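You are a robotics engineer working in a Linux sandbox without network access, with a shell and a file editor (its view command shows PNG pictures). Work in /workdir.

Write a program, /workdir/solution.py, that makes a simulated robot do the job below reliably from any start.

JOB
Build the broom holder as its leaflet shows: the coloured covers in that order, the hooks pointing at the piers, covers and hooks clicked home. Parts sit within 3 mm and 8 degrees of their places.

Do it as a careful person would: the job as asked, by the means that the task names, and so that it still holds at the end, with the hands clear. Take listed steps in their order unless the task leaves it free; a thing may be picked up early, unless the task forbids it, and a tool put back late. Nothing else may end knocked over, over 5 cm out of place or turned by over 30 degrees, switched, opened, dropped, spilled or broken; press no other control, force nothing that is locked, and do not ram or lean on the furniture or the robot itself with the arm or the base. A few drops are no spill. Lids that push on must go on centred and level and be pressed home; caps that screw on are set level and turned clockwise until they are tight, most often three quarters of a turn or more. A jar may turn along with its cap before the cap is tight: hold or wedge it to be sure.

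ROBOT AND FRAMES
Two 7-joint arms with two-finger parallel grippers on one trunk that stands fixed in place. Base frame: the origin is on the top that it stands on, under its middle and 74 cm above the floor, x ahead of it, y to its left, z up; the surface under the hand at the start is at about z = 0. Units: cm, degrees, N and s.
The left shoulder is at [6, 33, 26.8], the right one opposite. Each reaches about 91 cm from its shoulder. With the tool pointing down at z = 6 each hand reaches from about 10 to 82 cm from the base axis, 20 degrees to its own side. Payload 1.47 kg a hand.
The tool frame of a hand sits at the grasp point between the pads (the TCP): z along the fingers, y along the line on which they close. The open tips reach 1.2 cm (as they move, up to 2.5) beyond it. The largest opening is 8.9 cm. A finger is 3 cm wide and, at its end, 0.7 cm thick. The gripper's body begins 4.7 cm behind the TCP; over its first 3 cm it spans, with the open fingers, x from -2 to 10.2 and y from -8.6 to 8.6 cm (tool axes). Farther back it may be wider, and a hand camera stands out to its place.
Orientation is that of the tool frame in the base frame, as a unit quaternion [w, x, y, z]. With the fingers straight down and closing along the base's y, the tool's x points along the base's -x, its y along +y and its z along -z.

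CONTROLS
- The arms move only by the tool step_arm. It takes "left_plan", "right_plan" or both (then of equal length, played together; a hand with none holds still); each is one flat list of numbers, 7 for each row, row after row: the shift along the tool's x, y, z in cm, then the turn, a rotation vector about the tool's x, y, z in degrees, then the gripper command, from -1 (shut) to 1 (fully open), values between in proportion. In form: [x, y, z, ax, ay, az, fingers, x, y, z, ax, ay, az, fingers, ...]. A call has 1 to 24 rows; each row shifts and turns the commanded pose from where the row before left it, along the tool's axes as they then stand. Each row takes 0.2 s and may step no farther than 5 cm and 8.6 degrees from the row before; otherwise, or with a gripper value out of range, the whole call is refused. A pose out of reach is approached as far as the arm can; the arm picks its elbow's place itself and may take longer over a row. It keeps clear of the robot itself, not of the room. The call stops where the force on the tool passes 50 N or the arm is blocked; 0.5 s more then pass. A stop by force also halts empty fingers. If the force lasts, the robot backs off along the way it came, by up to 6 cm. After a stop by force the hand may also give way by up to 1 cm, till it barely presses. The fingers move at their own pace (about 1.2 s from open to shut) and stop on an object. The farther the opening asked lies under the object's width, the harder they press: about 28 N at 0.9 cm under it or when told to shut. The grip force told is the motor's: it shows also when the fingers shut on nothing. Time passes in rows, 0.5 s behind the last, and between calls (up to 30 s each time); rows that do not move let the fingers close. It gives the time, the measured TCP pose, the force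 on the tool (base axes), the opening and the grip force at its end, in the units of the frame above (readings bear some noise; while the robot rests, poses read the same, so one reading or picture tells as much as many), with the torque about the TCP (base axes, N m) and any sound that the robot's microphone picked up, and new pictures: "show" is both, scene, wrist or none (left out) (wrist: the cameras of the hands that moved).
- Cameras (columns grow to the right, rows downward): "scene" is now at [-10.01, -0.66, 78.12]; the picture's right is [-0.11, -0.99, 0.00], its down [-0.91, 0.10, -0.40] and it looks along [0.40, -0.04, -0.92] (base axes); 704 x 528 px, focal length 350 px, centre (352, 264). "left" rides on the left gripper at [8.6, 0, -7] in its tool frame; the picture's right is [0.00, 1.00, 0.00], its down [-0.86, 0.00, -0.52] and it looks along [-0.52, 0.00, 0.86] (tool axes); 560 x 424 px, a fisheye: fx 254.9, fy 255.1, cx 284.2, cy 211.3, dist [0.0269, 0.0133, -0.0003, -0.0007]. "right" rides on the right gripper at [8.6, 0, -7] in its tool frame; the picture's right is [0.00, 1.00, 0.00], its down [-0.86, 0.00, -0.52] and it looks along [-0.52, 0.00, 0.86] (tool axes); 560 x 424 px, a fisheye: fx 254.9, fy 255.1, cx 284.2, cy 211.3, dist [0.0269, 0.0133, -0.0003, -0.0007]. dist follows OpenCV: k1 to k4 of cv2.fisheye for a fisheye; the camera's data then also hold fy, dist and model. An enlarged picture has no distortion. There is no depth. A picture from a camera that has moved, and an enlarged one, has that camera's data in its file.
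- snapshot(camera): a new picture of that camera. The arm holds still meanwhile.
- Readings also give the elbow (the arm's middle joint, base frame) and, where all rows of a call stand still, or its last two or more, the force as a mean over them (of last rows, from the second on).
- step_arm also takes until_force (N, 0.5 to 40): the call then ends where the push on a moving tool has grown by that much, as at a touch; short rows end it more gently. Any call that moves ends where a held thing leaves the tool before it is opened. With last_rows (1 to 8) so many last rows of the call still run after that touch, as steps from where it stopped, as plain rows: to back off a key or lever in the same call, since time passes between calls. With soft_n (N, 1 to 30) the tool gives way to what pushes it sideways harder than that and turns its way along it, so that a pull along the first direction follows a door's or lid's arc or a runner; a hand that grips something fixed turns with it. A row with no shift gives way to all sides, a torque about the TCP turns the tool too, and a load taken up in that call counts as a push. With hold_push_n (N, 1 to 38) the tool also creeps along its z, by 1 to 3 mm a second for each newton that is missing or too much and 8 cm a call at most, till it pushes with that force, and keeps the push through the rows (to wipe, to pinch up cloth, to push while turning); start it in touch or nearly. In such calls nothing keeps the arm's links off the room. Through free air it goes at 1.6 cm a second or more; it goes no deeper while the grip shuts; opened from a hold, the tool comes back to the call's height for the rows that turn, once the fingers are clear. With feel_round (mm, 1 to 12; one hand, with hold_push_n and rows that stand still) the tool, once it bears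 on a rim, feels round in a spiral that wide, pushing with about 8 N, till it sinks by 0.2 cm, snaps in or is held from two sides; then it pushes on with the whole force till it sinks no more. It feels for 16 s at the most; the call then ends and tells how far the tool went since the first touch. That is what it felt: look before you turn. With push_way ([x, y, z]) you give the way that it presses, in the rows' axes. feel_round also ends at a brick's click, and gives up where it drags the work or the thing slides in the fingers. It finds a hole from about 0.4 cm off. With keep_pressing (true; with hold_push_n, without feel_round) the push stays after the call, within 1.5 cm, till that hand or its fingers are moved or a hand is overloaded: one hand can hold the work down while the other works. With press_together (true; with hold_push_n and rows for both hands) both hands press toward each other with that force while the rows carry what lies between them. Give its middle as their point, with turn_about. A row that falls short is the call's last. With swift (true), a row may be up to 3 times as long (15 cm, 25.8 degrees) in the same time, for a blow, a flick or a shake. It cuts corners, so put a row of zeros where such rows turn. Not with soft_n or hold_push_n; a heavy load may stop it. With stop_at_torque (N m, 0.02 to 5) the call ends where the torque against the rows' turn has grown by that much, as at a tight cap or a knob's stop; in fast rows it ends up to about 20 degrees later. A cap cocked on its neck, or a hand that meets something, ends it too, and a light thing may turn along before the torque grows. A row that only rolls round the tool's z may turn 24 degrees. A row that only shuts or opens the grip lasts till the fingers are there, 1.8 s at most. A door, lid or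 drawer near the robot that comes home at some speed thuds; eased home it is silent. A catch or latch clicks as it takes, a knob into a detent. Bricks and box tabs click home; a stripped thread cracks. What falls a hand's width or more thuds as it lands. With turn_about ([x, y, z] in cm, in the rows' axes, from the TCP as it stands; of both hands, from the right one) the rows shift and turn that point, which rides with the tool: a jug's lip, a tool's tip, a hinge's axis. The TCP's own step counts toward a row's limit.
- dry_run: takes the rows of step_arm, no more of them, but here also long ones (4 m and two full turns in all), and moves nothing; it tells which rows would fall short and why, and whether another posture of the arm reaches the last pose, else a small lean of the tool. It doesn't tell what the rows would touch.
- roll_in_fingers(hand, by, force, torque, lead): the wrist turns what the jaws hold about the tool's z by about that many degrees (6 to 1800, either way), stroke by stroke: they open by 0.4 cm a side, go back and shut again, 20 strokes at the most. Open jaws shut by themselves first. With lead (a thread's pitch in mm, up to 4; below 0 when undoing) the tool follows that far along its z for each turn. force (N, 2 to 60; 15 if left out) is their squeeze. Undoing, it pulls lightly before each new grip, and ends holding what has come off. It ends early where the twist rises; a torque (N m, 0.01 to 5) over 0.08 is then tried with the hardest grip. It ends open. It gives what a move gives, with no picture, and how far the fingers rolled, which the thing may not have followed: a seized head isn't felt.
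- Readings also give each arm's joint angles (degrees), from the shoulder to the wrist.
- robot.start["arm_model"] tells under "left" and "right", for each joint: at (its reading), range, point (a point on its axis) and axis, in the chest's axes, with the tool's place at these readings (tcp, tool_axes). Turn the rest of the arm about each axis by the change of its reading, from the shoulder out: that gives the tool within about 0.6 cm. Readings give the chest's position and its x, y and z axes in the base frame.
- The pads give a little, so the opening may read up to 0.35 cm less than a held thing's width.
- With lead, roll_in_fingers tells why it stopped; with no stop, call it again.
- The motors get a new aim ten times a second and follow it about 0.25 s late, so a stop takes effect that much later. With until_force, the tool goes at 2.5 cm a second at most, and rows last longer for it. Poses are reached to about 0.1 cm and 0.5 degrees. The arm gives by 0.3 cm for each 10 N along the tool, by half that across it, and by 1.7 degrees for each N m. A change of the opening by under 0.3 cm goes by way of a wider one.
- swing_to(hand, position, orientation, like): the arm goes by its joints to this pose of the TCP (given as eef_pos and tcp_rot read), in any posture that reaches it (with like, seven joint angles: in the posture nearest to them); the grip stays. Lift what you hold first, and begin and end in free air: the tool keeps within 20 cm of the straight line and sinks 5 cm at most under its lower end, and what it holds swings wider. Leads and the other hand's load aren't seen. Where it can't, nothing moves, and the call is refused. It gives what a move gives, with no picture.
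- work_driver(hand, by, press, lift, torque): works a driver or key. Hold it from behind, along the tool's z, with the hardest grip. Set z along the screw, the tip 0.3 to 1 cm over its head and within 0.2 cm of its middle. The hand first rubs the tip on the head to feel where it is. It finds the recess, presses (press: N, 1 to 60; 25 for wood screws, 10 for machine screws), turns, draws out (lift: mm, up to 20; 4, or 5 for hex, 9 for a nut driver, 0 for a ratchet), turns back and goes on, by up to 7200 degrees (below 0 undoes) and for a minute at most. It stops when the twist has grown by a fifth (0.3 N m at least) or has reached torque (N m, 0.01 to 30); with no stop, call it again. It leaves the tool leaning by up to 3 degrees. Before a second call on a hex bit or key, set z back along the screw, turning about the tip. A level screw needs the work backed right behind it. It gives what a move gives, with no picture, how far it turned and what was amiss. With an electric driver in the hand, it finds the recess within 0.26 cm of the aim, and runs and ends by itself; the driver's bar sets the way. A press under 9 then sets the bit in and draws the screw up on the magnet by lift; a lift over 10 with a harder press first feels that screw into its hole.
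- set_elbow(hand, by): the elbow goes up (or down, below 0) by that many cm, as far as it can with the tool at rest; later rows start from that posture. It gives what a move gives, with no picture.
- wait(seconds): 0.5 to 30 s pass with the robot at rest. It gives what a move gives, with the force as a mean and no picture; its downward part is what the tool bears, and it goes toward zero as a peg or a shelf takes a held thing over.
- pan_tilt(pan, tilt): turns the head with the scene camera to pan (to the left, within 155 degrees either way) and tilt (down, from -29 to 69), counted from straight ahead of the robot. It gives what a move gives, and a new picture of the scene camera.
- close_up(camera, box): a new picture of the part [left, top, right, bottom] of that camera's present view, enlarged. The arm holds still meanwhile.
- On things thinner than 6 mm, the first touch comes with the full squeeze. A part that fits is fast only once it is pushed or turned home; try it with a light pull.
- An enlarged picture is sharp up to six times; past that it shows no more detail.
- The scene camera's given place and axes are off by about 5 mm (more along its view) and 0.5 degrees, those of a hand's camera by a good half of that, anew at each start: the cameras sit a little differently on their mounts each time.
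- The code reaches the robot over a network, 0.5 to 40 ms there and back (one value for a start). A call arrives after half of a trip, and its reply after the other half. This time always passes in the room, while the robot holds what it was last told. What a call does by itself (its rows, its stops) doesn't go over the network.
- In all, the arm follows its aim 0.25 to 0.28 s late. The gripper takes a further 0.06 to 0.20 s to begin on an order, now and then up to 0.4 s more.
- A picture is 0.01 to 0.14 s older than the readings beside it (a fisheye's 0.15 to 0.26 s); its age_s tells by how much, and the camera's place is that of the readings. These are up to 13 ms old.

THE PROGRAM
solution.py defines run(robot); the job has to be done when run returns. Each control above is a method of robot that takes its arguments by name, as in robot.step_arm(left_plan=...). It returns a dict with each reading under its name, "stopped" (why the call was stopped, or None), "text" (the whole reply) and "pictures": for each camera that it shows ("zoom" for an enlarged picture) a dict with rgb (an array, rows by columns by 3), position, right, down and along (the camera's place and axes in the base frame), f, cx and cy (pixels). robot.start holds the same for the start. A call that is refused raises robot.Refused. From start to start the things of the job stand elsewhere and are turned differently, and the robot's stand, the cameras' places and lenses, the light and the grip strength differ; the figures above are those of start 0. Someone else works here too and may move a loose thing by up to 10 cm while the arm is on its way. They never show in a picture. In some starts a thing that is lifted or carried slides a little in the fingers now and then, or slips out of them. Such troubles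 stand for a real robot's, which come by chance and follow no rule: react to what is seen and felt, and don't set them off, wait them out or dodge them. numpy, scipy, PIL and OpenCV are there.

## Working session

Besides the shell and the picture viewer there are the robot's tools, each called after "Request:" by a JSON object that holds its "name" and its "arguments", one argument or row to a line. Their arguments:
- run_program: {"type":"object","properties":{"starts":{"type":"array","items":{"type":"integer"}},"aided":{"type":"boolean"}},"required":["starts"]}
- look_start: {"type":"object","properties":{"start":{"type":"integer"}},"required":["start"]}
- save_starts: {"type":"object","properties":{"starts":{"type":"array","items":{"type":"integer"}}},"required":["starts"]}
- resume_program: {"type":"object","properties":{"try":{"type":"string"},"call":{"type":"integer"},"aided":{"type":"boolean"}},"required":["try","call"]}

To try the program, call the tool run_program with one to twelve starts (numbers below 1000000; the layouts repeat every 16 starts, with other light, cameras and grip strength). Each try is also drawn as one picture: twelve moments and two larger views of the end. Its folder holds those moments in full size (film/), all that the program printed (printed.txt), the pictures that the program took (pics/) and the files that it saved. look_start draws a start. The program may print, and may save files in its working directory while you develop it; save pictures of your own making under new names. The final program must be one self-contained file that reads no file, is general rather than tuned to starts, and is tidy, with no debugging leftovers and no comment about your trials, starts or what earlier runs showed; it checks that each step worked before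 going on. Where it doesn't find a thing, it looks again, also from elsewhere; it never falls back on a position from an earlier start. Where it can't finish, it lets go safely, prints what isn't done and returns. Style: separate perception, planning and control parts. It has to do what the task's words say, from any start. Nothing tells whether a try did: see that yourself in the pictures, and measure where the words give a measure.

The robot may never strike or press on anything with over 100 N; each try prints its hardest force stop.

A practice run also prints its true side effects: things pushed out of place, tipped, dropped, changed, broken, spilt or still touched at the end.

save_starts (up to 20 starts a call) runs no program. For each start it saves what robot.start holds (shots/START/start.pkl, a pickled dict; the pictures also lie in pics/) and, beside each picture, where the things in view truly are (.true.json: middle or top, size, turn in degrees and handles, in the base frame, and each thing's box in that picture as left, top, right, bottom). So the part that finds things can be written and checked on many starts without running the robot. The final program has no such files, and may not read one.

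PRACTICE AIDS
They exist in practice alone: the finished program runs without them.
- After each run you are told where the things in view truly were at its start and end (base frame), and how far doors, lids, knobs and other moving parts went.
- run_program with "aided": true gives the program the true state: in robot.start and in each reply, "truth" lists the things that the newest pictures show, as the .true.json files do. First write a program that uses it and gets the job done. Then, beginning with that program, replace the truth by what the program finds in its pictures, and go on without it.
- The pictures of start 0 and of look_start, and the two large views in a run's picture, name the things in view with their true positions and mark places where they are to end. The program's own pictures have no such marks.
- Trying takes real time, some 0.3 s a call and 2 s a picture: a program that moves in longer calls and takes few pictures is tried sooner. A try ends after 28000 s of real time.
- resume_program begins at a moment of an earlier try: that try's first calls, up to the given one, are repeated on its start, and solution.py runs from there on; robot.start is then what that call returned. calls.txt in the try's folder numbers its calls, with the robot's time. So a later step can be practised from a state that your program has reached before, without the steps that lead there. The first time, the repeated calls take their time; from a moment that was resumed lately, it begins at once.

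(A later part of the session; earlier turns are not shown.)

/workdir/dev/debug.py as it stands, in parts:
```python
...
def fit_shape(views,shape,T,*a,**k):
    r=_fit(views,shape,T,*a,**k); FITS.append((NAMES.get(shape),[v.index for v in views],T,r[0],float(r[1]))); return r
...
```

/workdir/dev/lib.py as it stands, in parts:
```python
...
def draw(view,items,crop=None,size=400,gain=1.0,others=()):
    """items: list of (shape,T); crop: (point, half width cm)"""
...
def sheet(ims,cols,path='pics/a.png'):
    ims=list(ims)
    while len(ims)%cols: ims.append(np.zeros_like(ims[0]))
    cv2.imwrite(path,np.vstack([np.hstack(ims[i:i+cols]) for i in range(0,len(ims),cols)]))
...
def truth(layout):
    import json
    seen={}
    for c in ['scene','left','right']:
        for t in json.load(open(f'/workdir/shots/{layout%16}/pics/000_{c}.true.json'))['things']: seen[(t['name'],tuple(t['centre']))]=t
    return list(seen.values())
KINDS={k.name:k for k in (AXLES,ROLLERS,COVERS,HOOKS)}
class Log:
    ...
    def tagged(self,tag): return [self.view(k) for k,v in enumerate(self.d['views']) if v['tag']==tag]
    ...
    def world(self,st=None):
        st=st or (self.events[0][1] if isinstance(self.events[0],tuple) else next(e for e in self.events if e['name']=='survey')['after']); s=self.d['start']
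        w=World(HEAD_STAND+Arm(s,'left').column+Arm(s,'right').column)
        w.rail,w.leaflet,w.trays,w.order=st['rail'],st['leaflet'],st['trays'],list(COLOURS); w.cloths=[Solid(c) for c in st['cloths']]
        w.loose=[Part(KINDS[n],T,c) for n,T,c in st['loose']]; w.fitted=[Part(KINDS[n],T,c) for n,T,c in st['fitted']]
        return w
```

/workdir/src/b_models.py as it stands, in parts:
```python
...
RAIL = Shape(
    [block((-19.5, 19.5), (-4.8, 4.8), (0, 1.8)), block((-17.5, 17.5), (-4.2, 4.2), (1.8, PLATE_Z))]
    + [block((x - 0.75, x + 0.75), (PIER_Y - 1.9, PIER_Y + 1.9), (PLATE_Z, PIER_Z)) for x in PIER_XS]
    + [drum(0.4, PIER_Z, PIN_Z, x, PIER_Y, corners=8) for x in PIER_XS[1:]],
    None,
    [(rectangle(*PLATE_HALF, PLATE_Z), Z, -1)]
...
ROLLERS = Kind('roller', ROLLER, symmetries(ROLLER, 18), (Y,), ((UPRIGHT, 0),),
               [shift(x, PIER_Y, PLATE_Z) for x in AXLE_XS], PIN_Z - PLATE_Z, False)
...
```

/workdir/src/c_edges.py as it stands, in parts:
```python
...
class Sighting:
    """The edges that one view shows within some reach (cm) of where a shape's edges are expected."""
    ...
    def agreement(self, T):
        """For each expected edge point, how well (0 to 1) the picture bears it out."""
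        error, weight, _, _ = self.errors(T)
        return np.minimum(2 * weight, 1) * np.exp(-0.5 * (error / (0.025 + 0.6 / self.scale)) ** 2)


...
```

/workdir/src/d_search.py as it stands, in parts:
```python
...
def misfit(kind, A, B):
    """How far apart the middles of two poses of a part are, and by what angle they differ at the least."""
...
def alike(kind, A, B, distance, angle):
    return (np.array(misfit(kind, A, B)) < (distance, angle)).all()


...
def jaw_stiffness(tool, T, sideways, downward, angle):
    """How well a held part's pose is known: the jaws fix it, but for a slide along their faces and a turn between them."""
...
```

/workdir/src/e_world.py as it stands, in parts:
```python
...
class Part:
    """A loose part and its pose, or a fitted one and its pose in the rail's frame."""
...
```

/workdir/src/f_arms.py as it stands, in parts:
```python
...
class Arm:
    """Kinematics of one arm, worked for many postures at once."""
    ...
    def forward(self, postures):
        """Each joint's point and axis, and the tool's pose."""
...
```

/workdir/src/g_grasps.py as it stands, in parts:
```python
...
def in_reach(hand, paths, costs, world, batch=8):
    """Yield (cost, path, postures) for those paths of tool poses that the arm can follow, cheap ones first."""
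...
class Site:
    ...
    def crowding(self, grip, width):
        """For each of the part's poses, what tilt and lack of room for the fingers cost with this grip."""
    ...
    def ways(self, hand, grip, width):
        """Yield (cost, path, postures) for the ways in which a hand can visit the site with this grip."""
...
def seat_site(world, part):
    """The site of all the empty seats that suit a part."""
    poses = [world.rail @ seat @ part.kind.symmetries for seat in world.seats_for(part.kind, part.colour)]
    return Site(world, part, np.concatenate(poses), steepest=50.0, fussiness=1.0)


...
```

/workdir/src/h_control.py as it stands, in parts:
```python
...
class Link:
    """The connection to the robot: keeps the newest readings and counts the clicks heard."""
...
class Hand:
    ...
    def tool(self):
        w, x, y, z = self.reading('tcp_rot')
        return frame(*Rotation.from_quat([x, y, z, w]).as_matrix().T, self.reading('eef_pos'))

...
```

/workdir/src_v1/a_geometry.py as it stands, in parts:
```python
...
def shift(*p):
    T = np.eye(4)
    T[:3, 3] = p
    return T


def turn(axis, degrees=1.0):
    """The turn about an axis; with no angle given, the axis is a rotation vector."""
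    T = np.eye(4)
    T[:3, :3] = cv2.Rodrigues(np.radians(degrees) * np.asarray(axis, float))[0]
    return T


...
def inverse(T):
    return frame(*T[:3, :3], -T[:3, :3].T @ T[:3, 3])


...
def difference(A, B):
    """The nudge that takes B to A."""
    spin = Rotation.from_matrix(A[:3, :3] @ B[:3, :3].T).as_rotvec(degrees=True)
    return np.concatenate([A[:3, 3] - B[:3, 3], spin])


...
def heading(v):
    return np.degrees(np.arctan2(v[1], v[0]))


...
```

```bash
cd /workdir; cat src/e_world.py; sed -n 1,369p src/d_search.py
```

```text
# --------------------------------------------------------------------------
# Perception 3: what is known of the table
# --------------------------------------------------------------------------

@dataclass(eq=False)
class Part:
    """A loose part and its pose, or a fitted one and its pose in the rail's frame."""

    kind: Kind
    pose: np.ndarray
    colour: str = ''

    @property
    def name(self):
        return f'{self.colour} {self.kind.name}'.strip()

    @property
    def material(self):
        return self.colour or ('steel' if self.kind is AXLES else 'black')

    @property
    def middle(self):
        return carry(self.pose, self.kind.shape.middle)

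    @property
    def solids(self):
        return placed(self.kind.shape.solids, self.pose)


class World:
    """The poses of everything on the table."""

    def __init__(self, fixtures):
        self.fixtures = fixtures
        self.leaflet = self.rail = self.order = None
        self.trays, self.cloths, self.loose, self.fitted = [], [], [], []

    def seats_for(self, kind, colour=''):
        """The empty seats for such a part, in the rail's frame."""
        taken = [part.pose for part in self.fitted if part.kind is kind]
        return [seat for k, seat in enumerate(kind.seats)
                if (not colour or self.order[k] == colour) and all(gap(seat, T)[0] > 2 for T in taken)]

    def lacking(self, kind, colour=''):
        """How many more such parts are needed than are known."""
        return len(self.seats_for(kind, colour)) - sum(part.kind is kind and part.colour == colour for part in self.loose)

    def sought(self, material):
        """The kinds of this material of which parts are lacking."""
        return [kind for kind in MATERIALS[material][1] if self.lacking(kind, material * (kind is COVERS)) > 0]

    def add(self, part):
        """Note a part, unless it is not needed or is known already; one that sits in a seat counts as fitted."""
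        known = self.lying() + placed([s for other in self.fitted if other.kind is part.kind for s in other.solids], self.rail)
        if self.lacking(part.kind, part.colour) <= 0 or any(solid.clearance(part.middle) < 0.3 for solid in known):
            return
        seats = [seat for seat in self.seats_for(part.kind, part.colour) if alike(part.kind, part.pose, self.rail @ seat, 0.25, 6)]
        if seats:
            self.fitted.append(Part(part.kind, seats[0], part.colour))
        else:
            self.loose.append(part)

    def tall_things(self):
        if self.leaflet is None:
            return self.fixtures + [Solid([[x, y, z] for x, z in ((42, 0), (57, 26), (90, 26), (90, 0)) for y in (-90, 90)])]
        return self.fixtures + placed(LEAFLET.solids + [WALL], self.leaflet)

    def on_rail(self, without=None):
        return placed([solid for part in self.fitted if part is not without for solid in part.solids], self.rail)

    def lying(self, without=None):
        return [solid for part in self.loose if part is not without for solid in part.solids]

    def furnishings(self):
        return [solid for shape, T in zip((RAIL, *TRAYS), (self.rail, *self.trays)) for solid in placed(shape.solids, T)]

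    def solids(self, without=None):
        """Everything hard whose shape is known."""
        return self.tall_things() + self.furnishings() + self.on_rail(without) + self.lying(without)

    def near(self, point, radius, without=None):
        """The solids that come within a radius of a point."""
        return [solid for solid in self.solids(without) if solid.clearance(point) < radius]

    def floor(self, point):
        """The height of the rail's plate, of the tray's floor or of the table under a point."""
        levels = [(self.rail, PLATE_HALF, PLATE_Z)] + [(T, TRAY_HALF, TRAY_FLOOR) for T in self.trays]
        return next((z for T, half, z in levels if (np.abs(carry(inverse(T), point)[:2]) < half).all()), 0.0)

    def open_table(self, top):
        """The cells of a top view on which no known part and nothing tall is."""
        return ~top.footprint(self.tall_things() + self.on_rail(), 0.5) & ~top.footprint(self.lying(), 1.2)

    def hiding_places(self, top, material):
        """Points round which a lacking part of this material may be, the likeliest first."""
        free = self.open_table(top)
        if material != 'steel':
            return find_spots(top, material, free, 10)
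        busy = [solid for solid in self.furnishings() if solid.corners[:, 2].max() > TRAY_RIM + 0.1] + self.cloths
        along_rail = list(carry(self.rail, [(x, 0, 4.5) for x in range(-18, 19, 6)]))
        along_rack = list(carry(self.trays[0], [(RACK_X, y, 2.5) for y in (-4.4, 4.4)]))
        return find_spots(top, material, free & ~top.footprint(busy, 1.0), 4) + along_rack + along_rail

    def take_stock(self, top):
        """Find the cloths, the parts that still lie where they were, and those that stand as they are laid out."""
        before, self.loose = self.loose, []
        self.cloths = find_cloths(top, self.open_table(top) & ~top.footprint(self.furnishings()))
        for part in before:
            T, share = fit_shape(top.views, part.kind.shape, part.pose, level_doubt(0.1, 0.02, 2), (0.25, 0.15))
            if share > 0.4 and gap(T, part.pose)[0] < 0.3:
                self.add(part)
        self.add_level(top.views, AXLES, [self.trays[0] @ shift(RACK_X, y, 0) for y in RACK_AXLE_YS], 0.3)
        for colour, layer in zip(COLOURS, top.layers(1.2, *COLOURS)):
            guesses = top.rectangles(layer * self.open_table(top), (2.4, 1.9), 1.0, np.arange(0, 180, 10), 4, 0.2)
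            self.add_level(top.views, COVERS, guesses, 1.0, colour)
        spots = find_spots(top, 'black', self.open_table(top), 16)
        self.add_level(top.views, ROLLERS, [shift(*spot[:2], 0) for spot in spots], 1.0)

    def add_level(self, views, kind, guesses, radius, colour=''):
        """Note the parts that stand level within a radius of some guesses."""
        fits = []
        for guess in guesses:
            guess = slid(views, kind.shape, shift(0, 0, self.floor(guess[:3, 3])) @ guess, radius)
            fits.append(fit_shape(views, kind.shape, guess, level_doubt(radius, 0.01, 8), (0.5 * radius, 0.3, 0.2)))
        for T, share in sorted(fits, key=lambda fit: -fit[1]):
            if share > 0.48:
                self.add(Part(kind, T, colour))


# --------------------------------------------------------------------------
# Perception 2: colours, and finding things in a top view made of many pictures
# --------------------------------------------------------------------------

def ramp(value, zero, one):
    return np.clip((value - zero) / (one - zero), 0, 1)


def log_colours(view):
    """Log brightness, redness and blueness of every pixel."""
    red, green, blue = np.log(view.image + 4).transpose(2, 0, 1)
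    return np.dstack([green, red - green, blue - green])


def open_pixels(view, solids=()):
    """Which pixels show neither the hand nor one of these solids."""
    coarse = np.mgrid[2:view.size[1]:4, 2:view.size[0]:4][::-1].transpose(1, 2, 0)
    pixels = coarse.reshape(-1, 2).astype(float)
    shut = view.hidden(view.screens + list(solids), pixels) | ~view.inside(pixels)
    shut = ndimage.binary_dilation(shut.reshape(coarse.shape[:2]), iterations=2)
    return cv2.resize((~shut).astype(np.float32), tuple(view.size), interpolation=cv2.INTER_NEAREST)


def learn_table_hue(views):
    """Set each camera's table hue from wide views, which mostly show the table."""
    for source in {view.source for view in views}:
        hues = [log_colours(view)[open_pixels(view) > 0][::7, 1:] for view in views if view.source is source]
        hues = np.vstack(hues)
        source.table_hue = np.median(hues, 0)
        for radius in (0.1, 0.05, 0.05):
            source.table_hue = np.median(hues[np.linalg.norm(hues - source.table_hue, axis=1) < radius], 0)


class Tints:
    """A picture's colours relative to the table's, and how much (0 to 1) each pixel looks like a material."""

    TRAY_LIGHT, TRAY_HUE = -0.3, np.array([-0.18, 0.27])

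    def __init__(self, view, screens=()):
        self.view, self.open = view, open_pixels(view, screens)
        colours = log_colours(view)
        hue = colours[..., 1:] - view.source.table_hue
        light = colours[..., 0]
        table, tray = ((np.linalg.norm(hue - h, axis=-1) < 0.06) & (self.open > 0) for h in (0, self.TRAY_HUE))
        levels = np.concatenate([light[table], light[tray] - self.TRAY_LIGHT, [np.median(light)]])
        self.light = (light - np.percentile(levels, 60)).astype(np.float32)
        self.red, self.blue = hue.astype(np.float32).transpose(2, 0, 1)

    def oddness(self):
        """How much each pixel differs from what is round it; steel has no colour of its own, but shows so."""
        view = self.view
        shrink = min(1.0, 10 * (view.camera[2, 3] + 1) / view.lens.f[0])
        small = cv2.resize(view.image, None, fx=shrink, fy=shrink, interpolation=cv2.INTER_AREA)
        change = np.abs(np.log((small + 4) / (cv2.medianBlur(small.round().astype(np.uint8), 23) + 4.0))).mean(-1)
        return cv2.resize(ndimage.grey_closing(change, 4), tuple(view.size)).astype(np.float32)

    def of(self, material):
        light, red, blue = self.light, self.red, self.blue
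        cool, grey = blue - red, np.hypot(red + 0.06, blue - 0.14)
        factors = {
            'tray': lambda: (ramp(cool, 0.24, 0.36), ramp(cool, 0.85, 0.7), ramp(blue, 0.05, 0.15)),
            'white': lambda: (ramp(light + 2 * blue, 0.15, 0.35), ramp(cool, 0.3, 0.2), ramp(light, -0.3, -0.1)),
            'wood': lambda: (ramp(red, 0.15, 0.3), ramp(blue, -0.05, -0.15), ramp(red + blue, -0.4, -0.2)),
            'black': lambda: (ramp(light + 4 * np.clip(grey, 0.02, 0.11), 0.02, -0.22), ramp(grey, 0.24, 0.14)),
            'dark': lambda: (ramp(light + 4 * np.clip(grey, 0.02, 0.16), 0.0, -0.4), ramp(cool + 0.2 * light, 0.32, 0.18),
                             ramp(red, 0.5, 0.3)),
            'steel': lambda: (ramp(self.oddness(), 0.03, 0.12),),
            'red': lambda: (ramp(red, 0.3, 0.55), ramp(red + blue, 0.3, 0.5)),
            'yellow': lambda: (ramp(blue, -0.25, -0.45), ramp(red, -0.15, 0), ramp(red + blue, -0.1, -0.3)),
            'green': lambda: (ramp(red, -0.2, -0.4), ramp(blue, 0.1, 0)),
            'blue': lambda: (ramp(blue, 0.36, 0.48), ramp(light, -1.2, -0.9))}
        return functools.reduce(np.multiply, factors[material]())


class TopView:
    """The table from above, put together from many views."""

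    STEP = 0.25
    CORNER, SIZE = np.array([-4.0, -74.0]), (304, 592)

    def __init__(self, views, screens):
        self.views = views
        self.tints = [Tints(view, screens) for view in views]
        self.cells = self.CORNER + self.STEP * np.moveaxis(np.indices(self.SIZE), 0, -1)

    def layers(self, z, *materials):
        """How much each cell at this height looks like each material; 0 where too few views show it."""
        points = np.dstack([self.cells, np.full(self.SIZE, z)]).astype(np.float32)
        total, weights = np.zeros((len(materials), *self.SIZE), np.float32), np.zeros(self.SIZE, np.float32)
        for tints in self.tints:
            pixels, ray = tints.view.project(points), points - tints.view.camera[:3, 3]
            steep = (ray[..., 2] ** 2 / (ray ** 2).sum(-1)) ** 2
            weight = lookup(tints.open, pixels) * tints.view.inside(pixels) * steep
            total += [weight * lookup(tints.of(material), pixels) for material in materials]
            weights += weight
        return total / np.maximum(weights, 0.25)

    def footprint(self, solids, margin=0.0):
        """The cells under these solids, or within a margin of them."""
        mask = np.zeros(self.SIZE, np.uint8)
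        for solid in solids:
            corners = np.round((solid.corners[:, :2] - self.CORNER) / self.STEP).astype(np.int32)
            cv2.fillConvexPoly(mask, cv2.convexHull(corners[:, ::-1].copy()), 1)
        return cv2.distanceTransform(1 - mask, cv2.DIST_L2, 3) * self.STEP <= margin

    def peaks(self, score, least, apart, most):
        """The cells of the highest scores, some cm apart."""
        score, found = score.copy(), []
        while len(found) < most and score.max() > least:
            found.append(np.unravel_index(score.argmax(), score.shape))
            score[np.linalg.norm(self.cells - self.cells[found[-1]], axis=-1) < apart] = -np.inf
        return found

    def rectangles(self, layer, half, border, yaws, most, least=0.3):
        """Level poses at which a rectangle is filled by the layer and the border round it is not."""
        reach = int(np.hypot(*np.add(half, border)) / self.STEP) + 1
        window = self.STEP * np.moveaxis(np.mgrid[-reach:reach + 1, -reach:reach + 1], 0, -1)
        scores = []
        for yaw in yaws:
            out = (np.abs(window @ turn(Z, yaw)[:2, :2]) - half).max(-1)
            inner, outer = out < 0, (out >= 0) & (out < border)
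            scores.append(cv2.filter2D(layer, -1, inner / inner.sum() - outer / outer.sum()))
        best = np.argmax(scores, 0)
        return [shift(*self.cells[cell], 0) @ turn(Z, yaws[best[cell]])
                for cell in self.peaks(np.max(scores, 0), least, 1.6 * min(half), most)]


def best_fit(views, shape, guesses, doubt, reaches, others=()):
    """The best of the fits from some guesses: its pose (None without guesses) and its share of edges seen."""
    fits = [fit_shape(views, shape, guess, doubt, reaches, others) for guess in guesses]
    return max(fits, key=lambda fit: fit[1], default=(None, 0.0))


def both_ways(poses):
    return [T @ turn(Z, angle) for T in poses for angle in (0, 180)]


def find_leaflet(top):
    strips = top.rectangles(top.layers(1.5, 'white')[0], (2.0, 21.0), 2.0, np.arange(-24, 25, 2), 3, 0.15)
    guesses = [T @ shift(-2.5, 0, 0) for T in strips]
    return best_fit(top.views, LEAFLET, guesses, level_doubt(3, 0.05, 5), (2.0, 1.0, 0.5, 0.3))[0]


def align_rail(views, T, radius, others=()):
    """The rail's pose near T, set by its outline and by its holes, and the share of the holes' edges seen."""
    doubt = level_doubt(1, 0.001, 3)
    T = fit_shape(views, RAIL, T, doubt, (0.6 * radius, 0.4), others)[0]
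    T = fit_shape(views, RAIL, slid(views, RAIL_HOLES, T, radius, others), doubt, (0.4, 0.2, 0.1), others)[0]
    return T, fit_shape(views, RAIL_HOLES, T, doubt, (0.2,), others)[1]


def find_rail(top):
    """The rail's pose; each view has its own vote on which way round it lies."""
    white, wood = top.layers(2.5, 'white', 'wood')
    guesses = top.rectangles(np.maximum(white, wood), (19.5, 4.8), 1.5, np.arange(0, 180, 3), 1)
    votes = [sum(align_rail([view], T, 2.0)[1] for view in top.views) for T in both_ways(guesses)]
    return align_rail(top.views, both_ways(guesses)[np.argmax(votes)], 2.0)[0] if guesses else None


def find_trays(top):
    """The poses of the axles' tray and of the hooks' tray, or None."""
    guesses = top.rectangles(top.layers(1.2, 'tray')[0], TRAY_HALF, 1.5, np.arange(0, 180, 3), 2)
    if len(guesses) < 2:
        return None
    fits = [[best_fit(top.views, shape, both_ways([guess]), level_doubt(1, 0.005, 3), (0.8, 0.5, 0.3, 0.2))
             for guess in guesses] for shape in TRAYS]
    k = int(fits[1][1][1] + fits[0][0][1] < fits[1][0][1] + fits[0][1][1])
    return fits[0][k][0], fits[1][1 - k][0]


def read_leaflet(views, leaflet):
    """The covers' colours from left to right in the leaflet's plan view, or None."""
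    step = 0.1
    cells = np.mgrid[27:41.5:step, 1.5:8:step, :1][..., 0].transpose(1, 2, 0)
    points = carry(leaflet @ SHEET, cells)
    total, weights = np.zeros((len(COLOURS), *cells.shape[:2])), np.zeros(cells.shape[:2])
    for view in views:
        tints, pixels = Tints(view), view.project(points)
        weight = lookup(tints.open, pixels) * view.inside(pixels) * view.scale(points.mean((0, 1))) ** 4
        total += [weight * lookup(tints.of(colour), pixels) for colour in COLOURS]
        weights += weight
    maps = ndimage.gaussian_filter(total / np.maximum(weights, 1), (0, 0.3 / step, 0.3 / step))
    spots = np.array([cells[np.unravel_index(layer.argmax(), layer.shape)][:2] for layer in maps])
    order = np.argsort(spots[:, 0])
    in_a_row = np.ptp(spots[:, 1]) < 1.0 and np.diff(spots[order, 0]).min() > 1.2
    return [COLOURS[k] for k in order] if in_a_row and maps.max((1, 2)).min() > 0.25 else None


def find_cloths(top, free):
    """Flat hulls round the coloured patches that are too large to be covers."""
    coloured = (top.layers(1.0, 'yellow', 'green', 'red').max(0) > 0.5) & free
    labels, count = ndimage.label(ndimage.binary_opening(coloured, iterations=2))
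    patches = [top.cells[labels == k + 1] for k in range(count)]
    return [Solid([[*cell, z] for cell in patch[ConvexHull(patch).vertices] for z in (0, 2.5)])
            for patch in patches if len(patch) * top.STEP ** 2 > 50]


def long_streaks(layer, length):
    """The part of a layer that runs on straight for this many cells."""
    streaks = np.zeros_like(layer)
    for angle in np.radians(np.arange(0, 180, 6)):
        reach = np.round(length / 2 * np.array([np.cos(angle), np.sin(angle)])).astype(int)
        line = np.zeros((length + 1, length + 1), np.uint8)
        cv2.line(line, tuple((length // 2 - reach).tolist()), tuple((length // 2 + reach).tolist()), 1)
        streaks = np.maximum(streaks, cv2.morphologyEx(layer, cv2.MORPH_OPEN, line))
    return streaks


def find_spots(top, material, free, most):
    """Points at which something small of a material may be, the likeliest first."""
    heights = np.array([0.9, 1.6, 2.6, 3.6])
    layers = np.array([ndimage.gaussian_filter(top.layers(z, material)[0], 0.45 / top.STEP) for z in heights])
    score = (layers.max(0) + layers.mean(0)) / 2
    score -= long_streaks(score, 40)
    score *= free & (score == ndimage.maximum_filter(score, 5))
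    return [np.append(top.cells[cell], np.average(heights, weights=layers[:, cell[0], cell[1]] ** 2))
            for cell in top.peaks(score, 0.18, 2.6, most)]


class Volume:
    """How much the space round a point looks like a material from all views at once."""

    STEP, SIZE = 0.15, np.array([64, 64, 64])

    def __init__(self, views, material, point, others):
        self.corner = np.append(point[:2] - self.STEP * self.SIZE[:2] / 2, max(point[2] - 5, -0.3))
        self.points = self.corner + self.STEP * np.moveaxis(np.indices(self.SIZE), 0, -1)
        flat = self.points.reshape(self.SIZE[0], -1, 3)
        total, weights = np.zeros((2, *flat.shape[:2]))
        for view in views:
            tints, pixels = Tints(view), view.project(flat)
            weight = lookup(tints.open, pixels) * view.inside(pixels)
            total += weight * np.log(0.15 + 0.85 * lookup(cv2.blur(tints.of(material), (3, 3)), pixels))
            weights += weight
        values = np.exp(total / np.maximum(weights, 1)) * (weights > 1.5)
        self.values = values.reshape(self.SIZE).astype(np.float32)
        self.put(others, 0.35)
        self.values[self.points[..., 2] < -0.1] = -1

    def put(self, solids, value):
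        self.values[Obstacles(solids).clearance(self.points, 0.1, table=False) < 0] = value

    def fill(self, axes, places, points):
        """The mean value at some points, for each of the axes (3 x 3) with each of its places."""
        world = (points @ axes.transpose(0, 2, 1))[:, None] + (places - self.corner)[..., None, :]
        i, j, k = np.moveaxis(np.clip(np.rint(world / self.STEP).astype(np.int32), 0, self.SIZE - 1), -1, 0)
        return self.values[i, j, k].mean(-1)

    def poses(self, kind, most):
        """Some distinct poses in which a part fills the volume best, with how well they do."""
        core, body = core_and_body(kind.shape)
        lattice, values = self.points[8:-8:2, 8:-8:2, ::2].reshape(-1, 3), self.values[8:-8:2, 8:-8:2, ::2].ravel()
        places = lattice[np.argsort(-values)[:min(400, max((values > 0.6).sum(), 20))]]
        axes = distinct_turns(kind)
        coarse = np.vstack([self.fill(some, places[None], body[::len(body) // 32]) for some in np.array_split(axes, 12)])
        random, found = np.random.default_rng(0), []
        for k in np.argsort(-coarse.max(1))[:30]:
            R, place = axes[k], places[coarse[k].argmax()]
            for scale in (1, 1, 0.7, 0.5, 0.35, 0.25):
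                spread = scale * random.normal(size=(80, 6)) * (np.arange(80) > 0)[:, None]
                Rs, moved = Rotation.from_rotvec(0.12 * spread[:, 3:]).as_matrix() @ R, place + 0.13 * spread[:, :3]
                fills = self.fill(Rs, moved[:, None], body)[:, 0]
                R, place = Rs[fills.argmax()], moved[fills.argmax()]
            found.append((fills.max(), frame(*R.T, place) @ shift(*-core)))
        return distinct(kind, found, most)


def misfit(kind, A, B):
    """How far apart the middles of two poses of a part are, and by what angle they differ at the least."""
    traces = np.einsum('sij,ij->s', A[:3, :3] @ kind.symmetries[:, :3, :3], B[:3, :3])
    angle = np.degrees(np.arccos(np.clip((traces.max() - 1) / 2, -1, 1)))
    if len(kind.symmetries) > 4:
        angle = np.degrees(np.arccos(min(abs(A[:3, 2] @ B[:3, 2]), 1)))
    return np.linalg.norm(carry(A, kind.shape.middle) - carry(B, kind.shape.middle)), angle


def alike(kind, A, B, distance, angle):
    return (np.array(misfit(kind, A, B)) < (distance, angle)).all()


def distinct(kind, scored, most):
    """The best of some scored poses of a part, without those that are like a better one."""
    best = []
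    for score, T in sorted(scored, key=lambda item: -item[0]):
        if len(best) < most and all(not alike(kind, T, other, 0.5, 20) for _, other in best):
            best.append((score, T))
    return best


@functools.lru_cache(maxsize=None)
def core_and_body(shape):
    """A point deep in the shape, and points just under its surface, counted from that point."""
    points = [p + 0.1 * unit(solid.corners.mean(0) - p) for solid in shape.solids for p in [skin(solid, 0.5)]]
    core = shape.middle * Z
    return core, np.vstack(points) - core


@functools.lru_cache(maxsize=None)
def distinct_turns(kind):
    """Turns that come within about 15 degrees of every way in which the part can lie."""
    tips = [turn(Z, yaw) @ turn(X, tilt) for tilt in range(0, 181, 18)
            for yaw in np.arange(0, 360, 360 / max(round(20 * np.sin(np.radians(tilt))), 1))
            if tilt <= 90 or len(kind.symmetries) == 1]
    spins = range(0, 720 // max(len(kind.symmetries), 2), 20)
    return np.array([(tip @ turn(Z, spin))[:3, :3] for tip in tips for spin in spins])


FREE_DOUBT = [0.5, 0.5, 0.5, 12, 12, 12]


def axle_guesses(views, point, others, most=8):
    """Poses near a point in which an axle, standing or lying level, would have the edges that the views show."""
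    around, offsets, found = Obstacles(others), grid(4.0, 55), []
    rests = [UPRIGHT] + [turn(Z, yaw) @ shift(0, 2.45, 0.4) @ turn(X, 90) for yaw in range(0, 180, 7)]
    for floor, rest in itertools.product((0.0, TRAY_FLOOR, PLATE_Z), rests):
        T = shift(*point[:2], floor) @ rest
        axis = carry(T, np.outer([0.3, 1.4, 2.45, 3.5, 4.6], Z)) + offsets[:, None]
        free = around.clearance(axis, 1.0).min(1) > 0.25
        free &= around.clearance(axis[:, 2] * [1, 1, 0] + Z * (floor - 0.1), 1.0) < 0
        if free.any():
            shown = edges_shown(views, AXLE, T, offsets[free], 0.05, spacing=22.0)
            score = sum(np.log(np.minimum(strength, 0.07).mean(1) + 0.01) for strength in shown) + np.zeros(free.sum())
            found += [(score[k], shift(*offsets[free][k]) @ T) for k in np.argsort(-score)[:6]]
    return [T for _, T in distinct(AXLES, found, most)]


def likeliest_pose(views, volume, kind, point, others):
    """The pose in which a part explains the views best, with its merit: from about 1 up, the part is there."""
    core, body = core_and_body(kind.shape)

    def judged(guess):
        T, share = fit_shape(views, kind.shape, guess, FREE_DOUBT, (0.3, 0.2, 0.1, 0.06), others)
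        fill = volume.fill(T[None, :3, :3], carry(T, core)[None, None], body)[0, 0]
        free = Obstacles(others).clearance(carry(T, core + body), 1.0).min()
        may_be_in_hole = abs(T[2, 2]) > 0.97 and carry(T, kind.shape.corners)[:, 2].min() > -0.15
        return share + 0.5 * fill - max(-free - 0.15, 0) * (not may_be_in_hole) - 0.3 * max(free - 0.3, 0), T

    guesses = [T for fill, T in volume.poses(kind, 5) if fill > 0.55]
    fits = [judged(T) for T in guesses + (axle_guesses(views, point, others) if kind is AXLES else [])]
    merit, T = max(fits, key=lambda fit: fit[0], default=(0, None))
    if merit > 0.65:
        variants = [turn(Z, angle) for angle in (-90, -55, -25, 25, 55, 90, 180) if kind is HOOKS]
        variants += [shift(0, 0, along) for along in (-1.0, -0.5, 0.5, 1.0) if kind is AXLES]
        fits += [judged(T @ variant) for variant in variants]
    return max(fits, key=lambda fit: fit[0], default=(0, None))


def find_parts(views, kinds, material, point, others):
    """Yield the kind and pose of each part that lies in any way near a point, from views from several sides."""
    volume = Volume(views, material, point, others)
    while True:
        fits = [(*likeliest_pose(views, volume, kind, point, others), kind) for kind in kinds]
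        merit, T, kind = max(fits, key=lambda fit: fit[0])
        if merit < (1.0 if kind is AXLES else 0.93):
            return
        yield kind, T
        others = others + placed(kind.shape.solids, T)
        volume.put([Solid(carry(T, kind.shape.middle + 1.15 * (kind.shape.corners - kind.shape.middle)))], 0)


def jaw_stiffness(tool, T, sideways, downward, angle):
    """How well a held part's pose is known: the jaws fix it, but for a slide along their faces and a turn between them."""
    x, y, z = tool[:3, :3].T
    swing = np.radians(np.cross(y, T[:3, 3] - carry(tool, (0, 0, 1.5))))
    modes = np.array([[*x * sideways, 0, 0, 0], [*z * sideways, 0, 0, 0], [*(y * y[2] - Z) * downward, 0, 0, 0],
                      [*swing * angle, *y * angle]])
    return np.linalg.inv(modes.T @ modes + np.diag(np.square([0.03] * 3 + [0.7] * 3)))
```

```bash
cd /workdir; cat > dev/q1.py <<'E'
exec(open('/workdir/dev/lib.py').read())
class FakeHand(Hand):
    def __init__(self,start,name):
        self.name=name; self.arm=Arm(start,name); self.side=np.sign(self.arm.foot[1]); self.load=None
        self.q=np.array([-self.side*20.,-15,0,125,0,70,0]); self.w=8.9
    posture=property(lambda s:s.q); tool=property(lambda s:s.arm.forward(s.q[None])[2][0]); width=property(lambda s:s.w)
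if __name__=='__main__':
  for run,n in (('014_start225',53),('014_start226',63)):
    L=Log(run); e=L.events[n]; w=L.world(e['before']); h=FakeHand(L.d['start'],'left')
    print(h.arm.limits.T)
    v=L.tagged(L.events[n-1]['tag'])[0]; print(v.tool, e['load'])
    h.load=Part(ROLLERS,e['load'][0][1]); h.w=3.3
    for c,p,q in in_reach(h,[[v.tool]],[0.0],w): print(c,q); h.q=q[0]
    site=seat_site(w,h.load)
    for width in (3.1,3.2,3.3,3.4):
        print(width,np.isfinite(site.crowding(inverse(h.load.pose),width)).sum(),[ (round(c,2),q[2].round()) for c,p,q in itertools.islice(site.ways(h,inverse(h.load.pose),width),2)])
E
timeout 100 python3 dev/q1.py
```

```text
[[-175. -116. -175.   -3. -175.  -95. -175.]
 [ 175.  118.  175.  181.  175.  178.  175.]]
[[-0.189 -0.982  0.001 20.92 ]
 [-0.982  0.189 -0.002 36.39 ]
 [ 0.001 -0.002 -1.    12.31 ]
 [ 0.     0.     0.     1.   ]] [('roller', array([[-1.   ,  0.   ,  0.001, -0.082],
       [ 0.   ,  1.   ,  0.   ,  0.   ],
       [-0.001,  0.   , -1.   ,  2.71 ],
       [ 0.   ,  0.   ,  0.   ,  1.   ]]))]
1.4974399347702003 [[ 43.824 -34.452 -38.35  160.748 153.118 -50.691 107.579]]
3.1 8 [(np.float64(0.47), array([ 41.,   2.,   0., 133.,   0.,  45., -49.])), (np.float64(0.47), array([ 48.,  12.,  -0., 121.,   0.,  48., -42.]))]
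3.2 8 [(np.float64(0.47), array([ 41.,   2.,   0., 133.,   0.,  45., -49.])), (np.float64(0.47), array([ 48.,  12.,  -0., 121.,   0.,  48., -42.]))]
3.3 8 [(np.float64(0.47), array([ 41.,   2.,   0., 133.,   0.,  45., -49.])), (np.float64(0.47), array([ 48.,  12.,  -0., 121.,   0.,  48., -42.]))]
3.4 8 [(np.float64(0.47), array([ 41.,   2.,   0., 133.,   0.,  45., -49.])), (np.float64(0.47), array([ 48.,  12.,  -0., 121.,   0.,  48., -42.]))]
[[-175. -116. -175.   -3. -175.  -95. -175.]
 [ 175.  118.  175.  181.  175.  178.  175.]]
[[ 0.966 -0.013 -0.258 14.33 ]
 [-0.011 -1.     0.008  9.23 ]
 [-0.258 -0.004 -0.966 12.57 ]
 [ 0.     0.     0.     1.   ]] [('roller', array([[-0.966,  0.   , -0.258,  0.337],
       [ 0.   ,  1.   ,  0.   ,  0.   ],
       [ 0.258,  0.   , -0.966,  2.808],
       [ 0.   ,  0.   ,  0.   ,  1.   ]]))]
0.39673183305453485 [[ 60.501 -29.737   0.243 161.749  15.453  56.779  50.483]]
3.1 0 []
3.2 0 []
3.3 0 []
3.4 0 []
```

```bash
cd /workdir; ls runs; cat > dev/q2.py <<'E'
exec(open('/workdir/dev/lib.py').read())
def ends(view,shape,T):
    s=Sighting(view,shape,T,0.05); w=s.normals[:,1]**2+0.02; return (w*s.agreement(T)).sum()/w.sum()
ims=[]
for run in sys.argv[1:]:
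  L=Log(run)
  for n,e in enumerate(L.events):
    if isinstance(e,dict) and e['name']=='sight_load' and L.events[n-2]['name']=='insert' and L.events[n-3]['name']=='confirm':
        view=L.tagged(e['tag'])[0]; kind=KINDS[e['load'][0][0]]; shape=kind.shape
        guess=view.tool@e['load'][0][1]; pivot = view.tool @ shift(0, 0, 1.5)
        def fit(start, sideways, downward, angle, reach=0.4):
            stiffness = jaw_stiffness(view.tool, start, sideways, downward, angle)
            return fit_shape([view], shape, start, stiffness, (reach, reach / 2, 0.08, 0.05))
        T,sh=fit(guess,0.04,0.3,3,0.3)
        slides = itertools.product((0, 0.4, 0.8, 1.2, -0.4), (0, -10, 10, -22, 22))
        fits = [fit(shift(0, 0, -drop) @ pivot @ turn(Y, angle) @ inverse(pivot) @ guess, 0.15, 0.4, 6) for drop, angle in slides]
        far=sorted([(round(ends(view,shape,P),2),round(s,2),np.round(misfit(kind,P,T),1)) for P,s in fits if not alike(kind,P,T,0.25,5)],key=lambda x:-x[0])
        print(run[-3:],n,kind.name,'guess %.2f'%ends(view,shape,guess),'fit %.2f'%ends(view,shape,T),'share %.2f'%sh,difference(T,guess).round(2),'alt',[(float(a),float(b),c.tolist()) for a,b,c in far[:2]])
        im=draw(view,[(shape,T)],None,400,1.2); ims.append(im)
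sheet(ims[:12],4)
E
timeout 300 python3 dev/q2.py 014_start224 014_start225 014_start226
```

```text
002_start0
003_start0
004_start0
005_start0
006_start0
007_start0
007_start3
008_start104
008_start97
008_start99
009_start115
009_start96
010_start108
011_start208
011_start209
011_start210
011_start212
012_start210
013_start209
013_start211
013_start213
014_start224
014_start225
014_start226
224 12 axle guess 0.29 fit 0.50 share 0.55 [-0.03 -0.    0.06 -0.04 -0.25  0.  ] alt [(0.8, 0.7, [0.2, 6.7]), (0.73, 0.67, [0.4, 9.6])]
224 39 axle guess 0.39 fit 0.49 share 0.59 [-0.02  0.    0.05  0.01 -0.22 -0.  ] alt [(0.86, 0.7, [0.2, 6.4]), (0.79, 0.58, [0.4, 11.5])]
225 12 axle guess 0.37 fit 0.80 share 0.85 [-0.01 -0.01 -0.18 -0.23 -0.07 -0.  ] alt [(0.65, 0.66, [0.2, 8.9]), (0.63, 0.4, [0.4, 22.8])]
225 25 axle guess 0.76 fit 0.82 share 0.85 [-0.01 -0.05 -0.   -0.86 -0.05 -0.  ] alt [(0.67, 0.73, [0.3, 3.4]), (0.65, 0.43, [1.0, 19.8])]
225 35 axle guess 0.80 fit 0.93 share 0.95 [ 0.    0.02 -0.02  0.23  0.15  0.  ] alt [(0.73, 0.73, [0.4, 9.7]), (0.7, 0.67, [0.4, 20.5])]
225 45 axle guess 0.81 fit 0.84 share 0.86 [ 0.01  0.02  0.    0.39  0.03 -0.  ] alt [(0.76, 0.77, [0.5, 7.7]), (0.7, 0.69, [0.5, 7.4])]
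226 15 axle guess 0.40 fit 0.81 share 0.80 [-0.01 -0.03 -0.12 -0.56 -0.06 -0.  ] alt [(0.64, 0.58, [0.2, 9.7]), (0.64, 0.45, [0.6, 13.8])]
226 25 axle guess 0.75 fit 0.81 share 0.77 [-0.01  0.02  0.01  0.32 -0.08 -0.  ] alt [(0.68, 0.66, [0.5, 7.5]), (0.64, 0.58, [0.2, 8.5])]
226 35 axle guess 0.68 fit 0.85 share 0.82 [-0.01 -0.04  0.03 -0.76 -0.06  0.  ] alt [(0.7, 0.32, [0.4, 25.4]), (0.68, 0.67, [0.5, 7.2])]
226 45 axle guess 0.71 fit 0.83 share 0.88 [-0.01 -0.06  0.01 -1.   -0.14 -0.  ] alt [(0.89, 0.82, [0.1, 6.7]), (0.77, 0.55, [0.2, 21.7])]
226 55 roller guess 0.70 fit 0.95 share 0.83 [-0.   -0.01  0.03 -0.18 -0.03 -0.  ] alt [(0.84, 0.8, [0.4, 6.9]), (0.83, 0.77, [0.4, 6.1])]
```

View /workdir/pics/a.png

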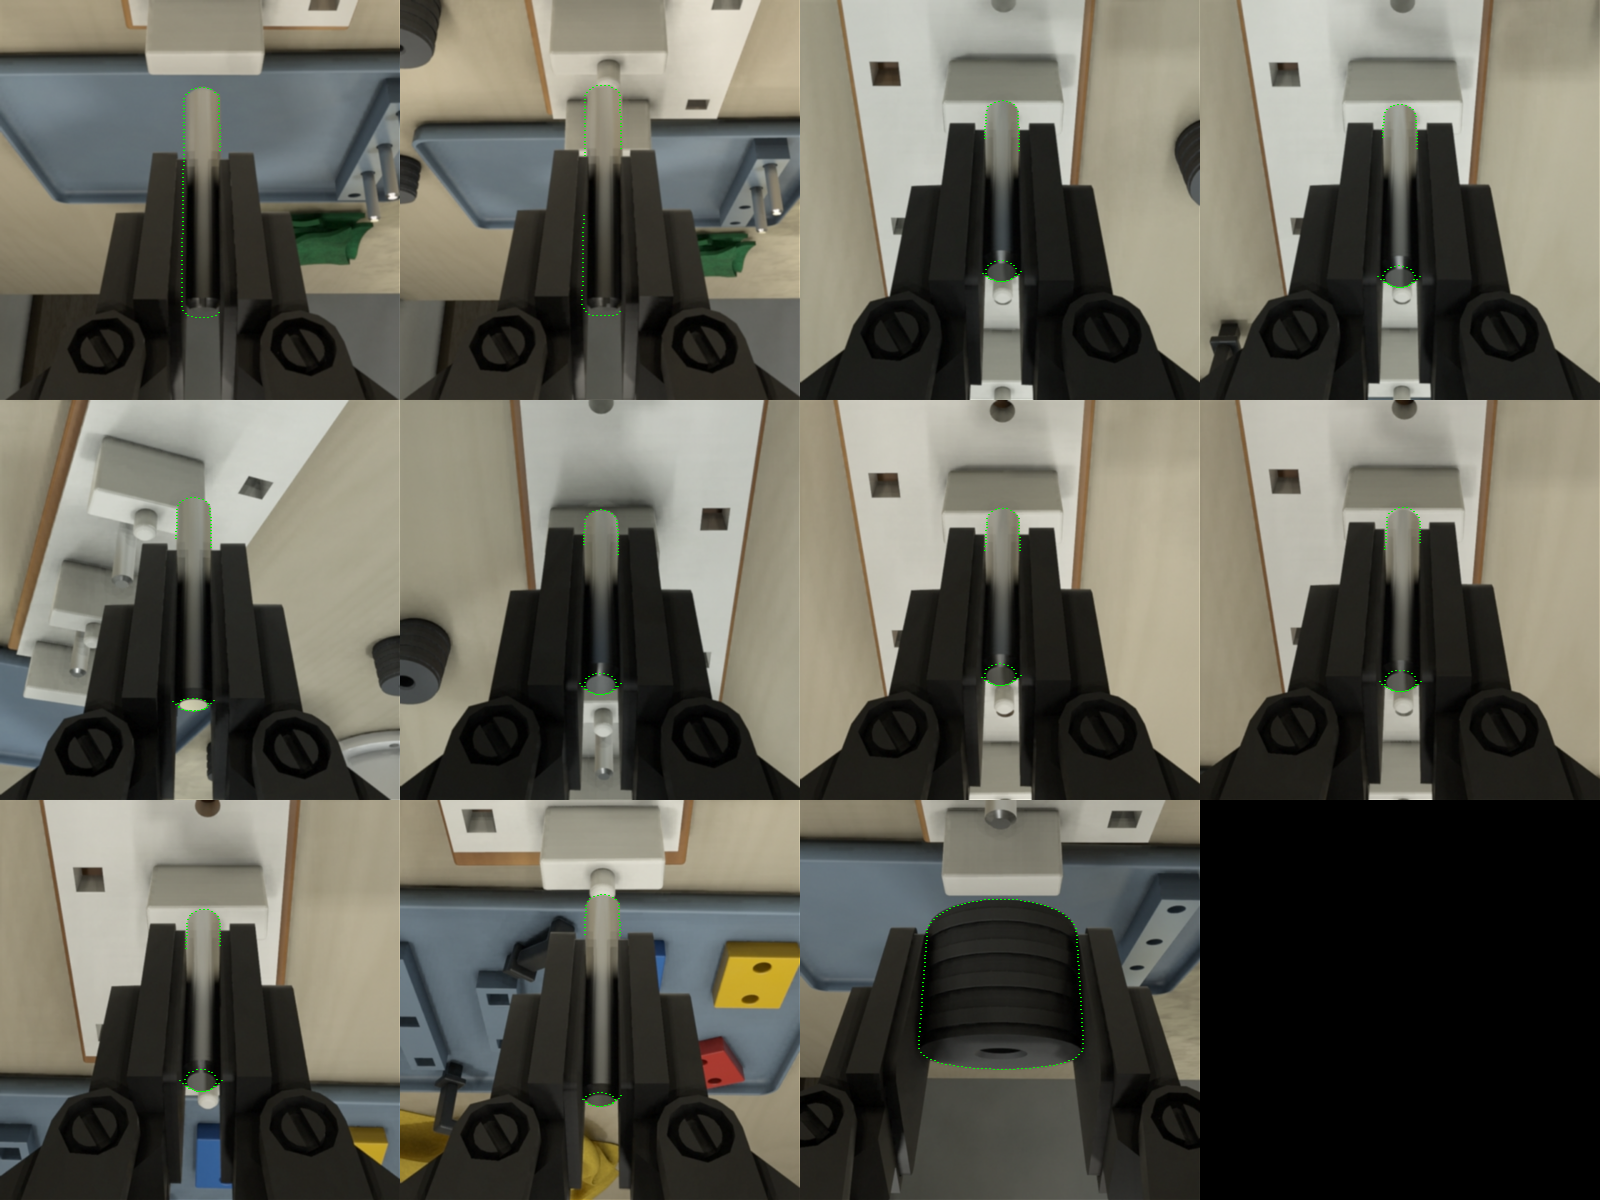

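```bash
cd /workdir; cat > dev/q3.py <<'E'
exec(open('/workdir/dev/lib.py').read())
L=Log('014_start226'); ims=[]
print([ (t['name'],t['centre'],t.get('turn')) for t in truth(226) if 'rail' in t['name']])
for n in (0,1,2):
    e=L.events[n]; print(e['after']['rail'][:3,3],heading(e['after']['rail'][:3,0]))
rail=L.events[2]['after']['rail']
for k in range(12):
    v=L.view(k); ims.append(draw(v,[(RAIL,L.events[0]['after']['rail'])],None,400,1.0))
sheet(ims,4)
E
timeout 100 python3 dev/q3.py
cat > dev/exp5.py <<'E'
def _run(robot):
    link=Link(robot); print(robot.start['left_joint angles'],robot.start['left_eef_pos'])
def run(robot):
    s=robot.start; print(list(s)); q0=np.array(s['left_joint angles']); print(q0,s['left_eef_pos'])
    st=pickle.load(open('/workdir/runs/014_start225/log.pkl','rb'))['start']; arm=Arm(st,'left')
    def swing(q):
        T=arm.forward(np.array([q],float))[2][0]; x,y,z,w=Rotation.from_matrix(T[:3,:3]).as_quat()
        try: r=robot.swing_to(hand='left',position=T[:3,3].tolist(),orientation=[w,x,y,z],like=[float(a) for a in q]); print('ok',np.round(q),T[:3,3].round(0),r['left_joint angles'],r['stopped']); return True
        except robot.Refused as e: print('no',np.round(q),T[:3,3].round(0)); return False
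    b=np.array([41.,2,0,133,0,45,-49])
    for share in (0.5,0.4,0.3,0.2,0.1,0.4,0.5,0.6,0.8,1): swing(q0+share*(b-q0))
E
./mk.sh dev/exp5.py; cat mk.sh
```

```text
[('holder rail', [36.8, -18.7, 3.5], None)]
[ 35.245 -21.35   -0.   ] -86.40582450667607
[ 56.33  -13.401   0.   ] -95.135562002448
[ 36.873 -18.698   0.   ] -88.05961028979075
#!/bin/sh
cd /workdir; cat src/*.py dev/debug.py "$@" > solution.py; python3 -m py_compile solution.py && python3 -m pyflakes solution.py 2>/dev/null | head; rm -rf __pycache__
```

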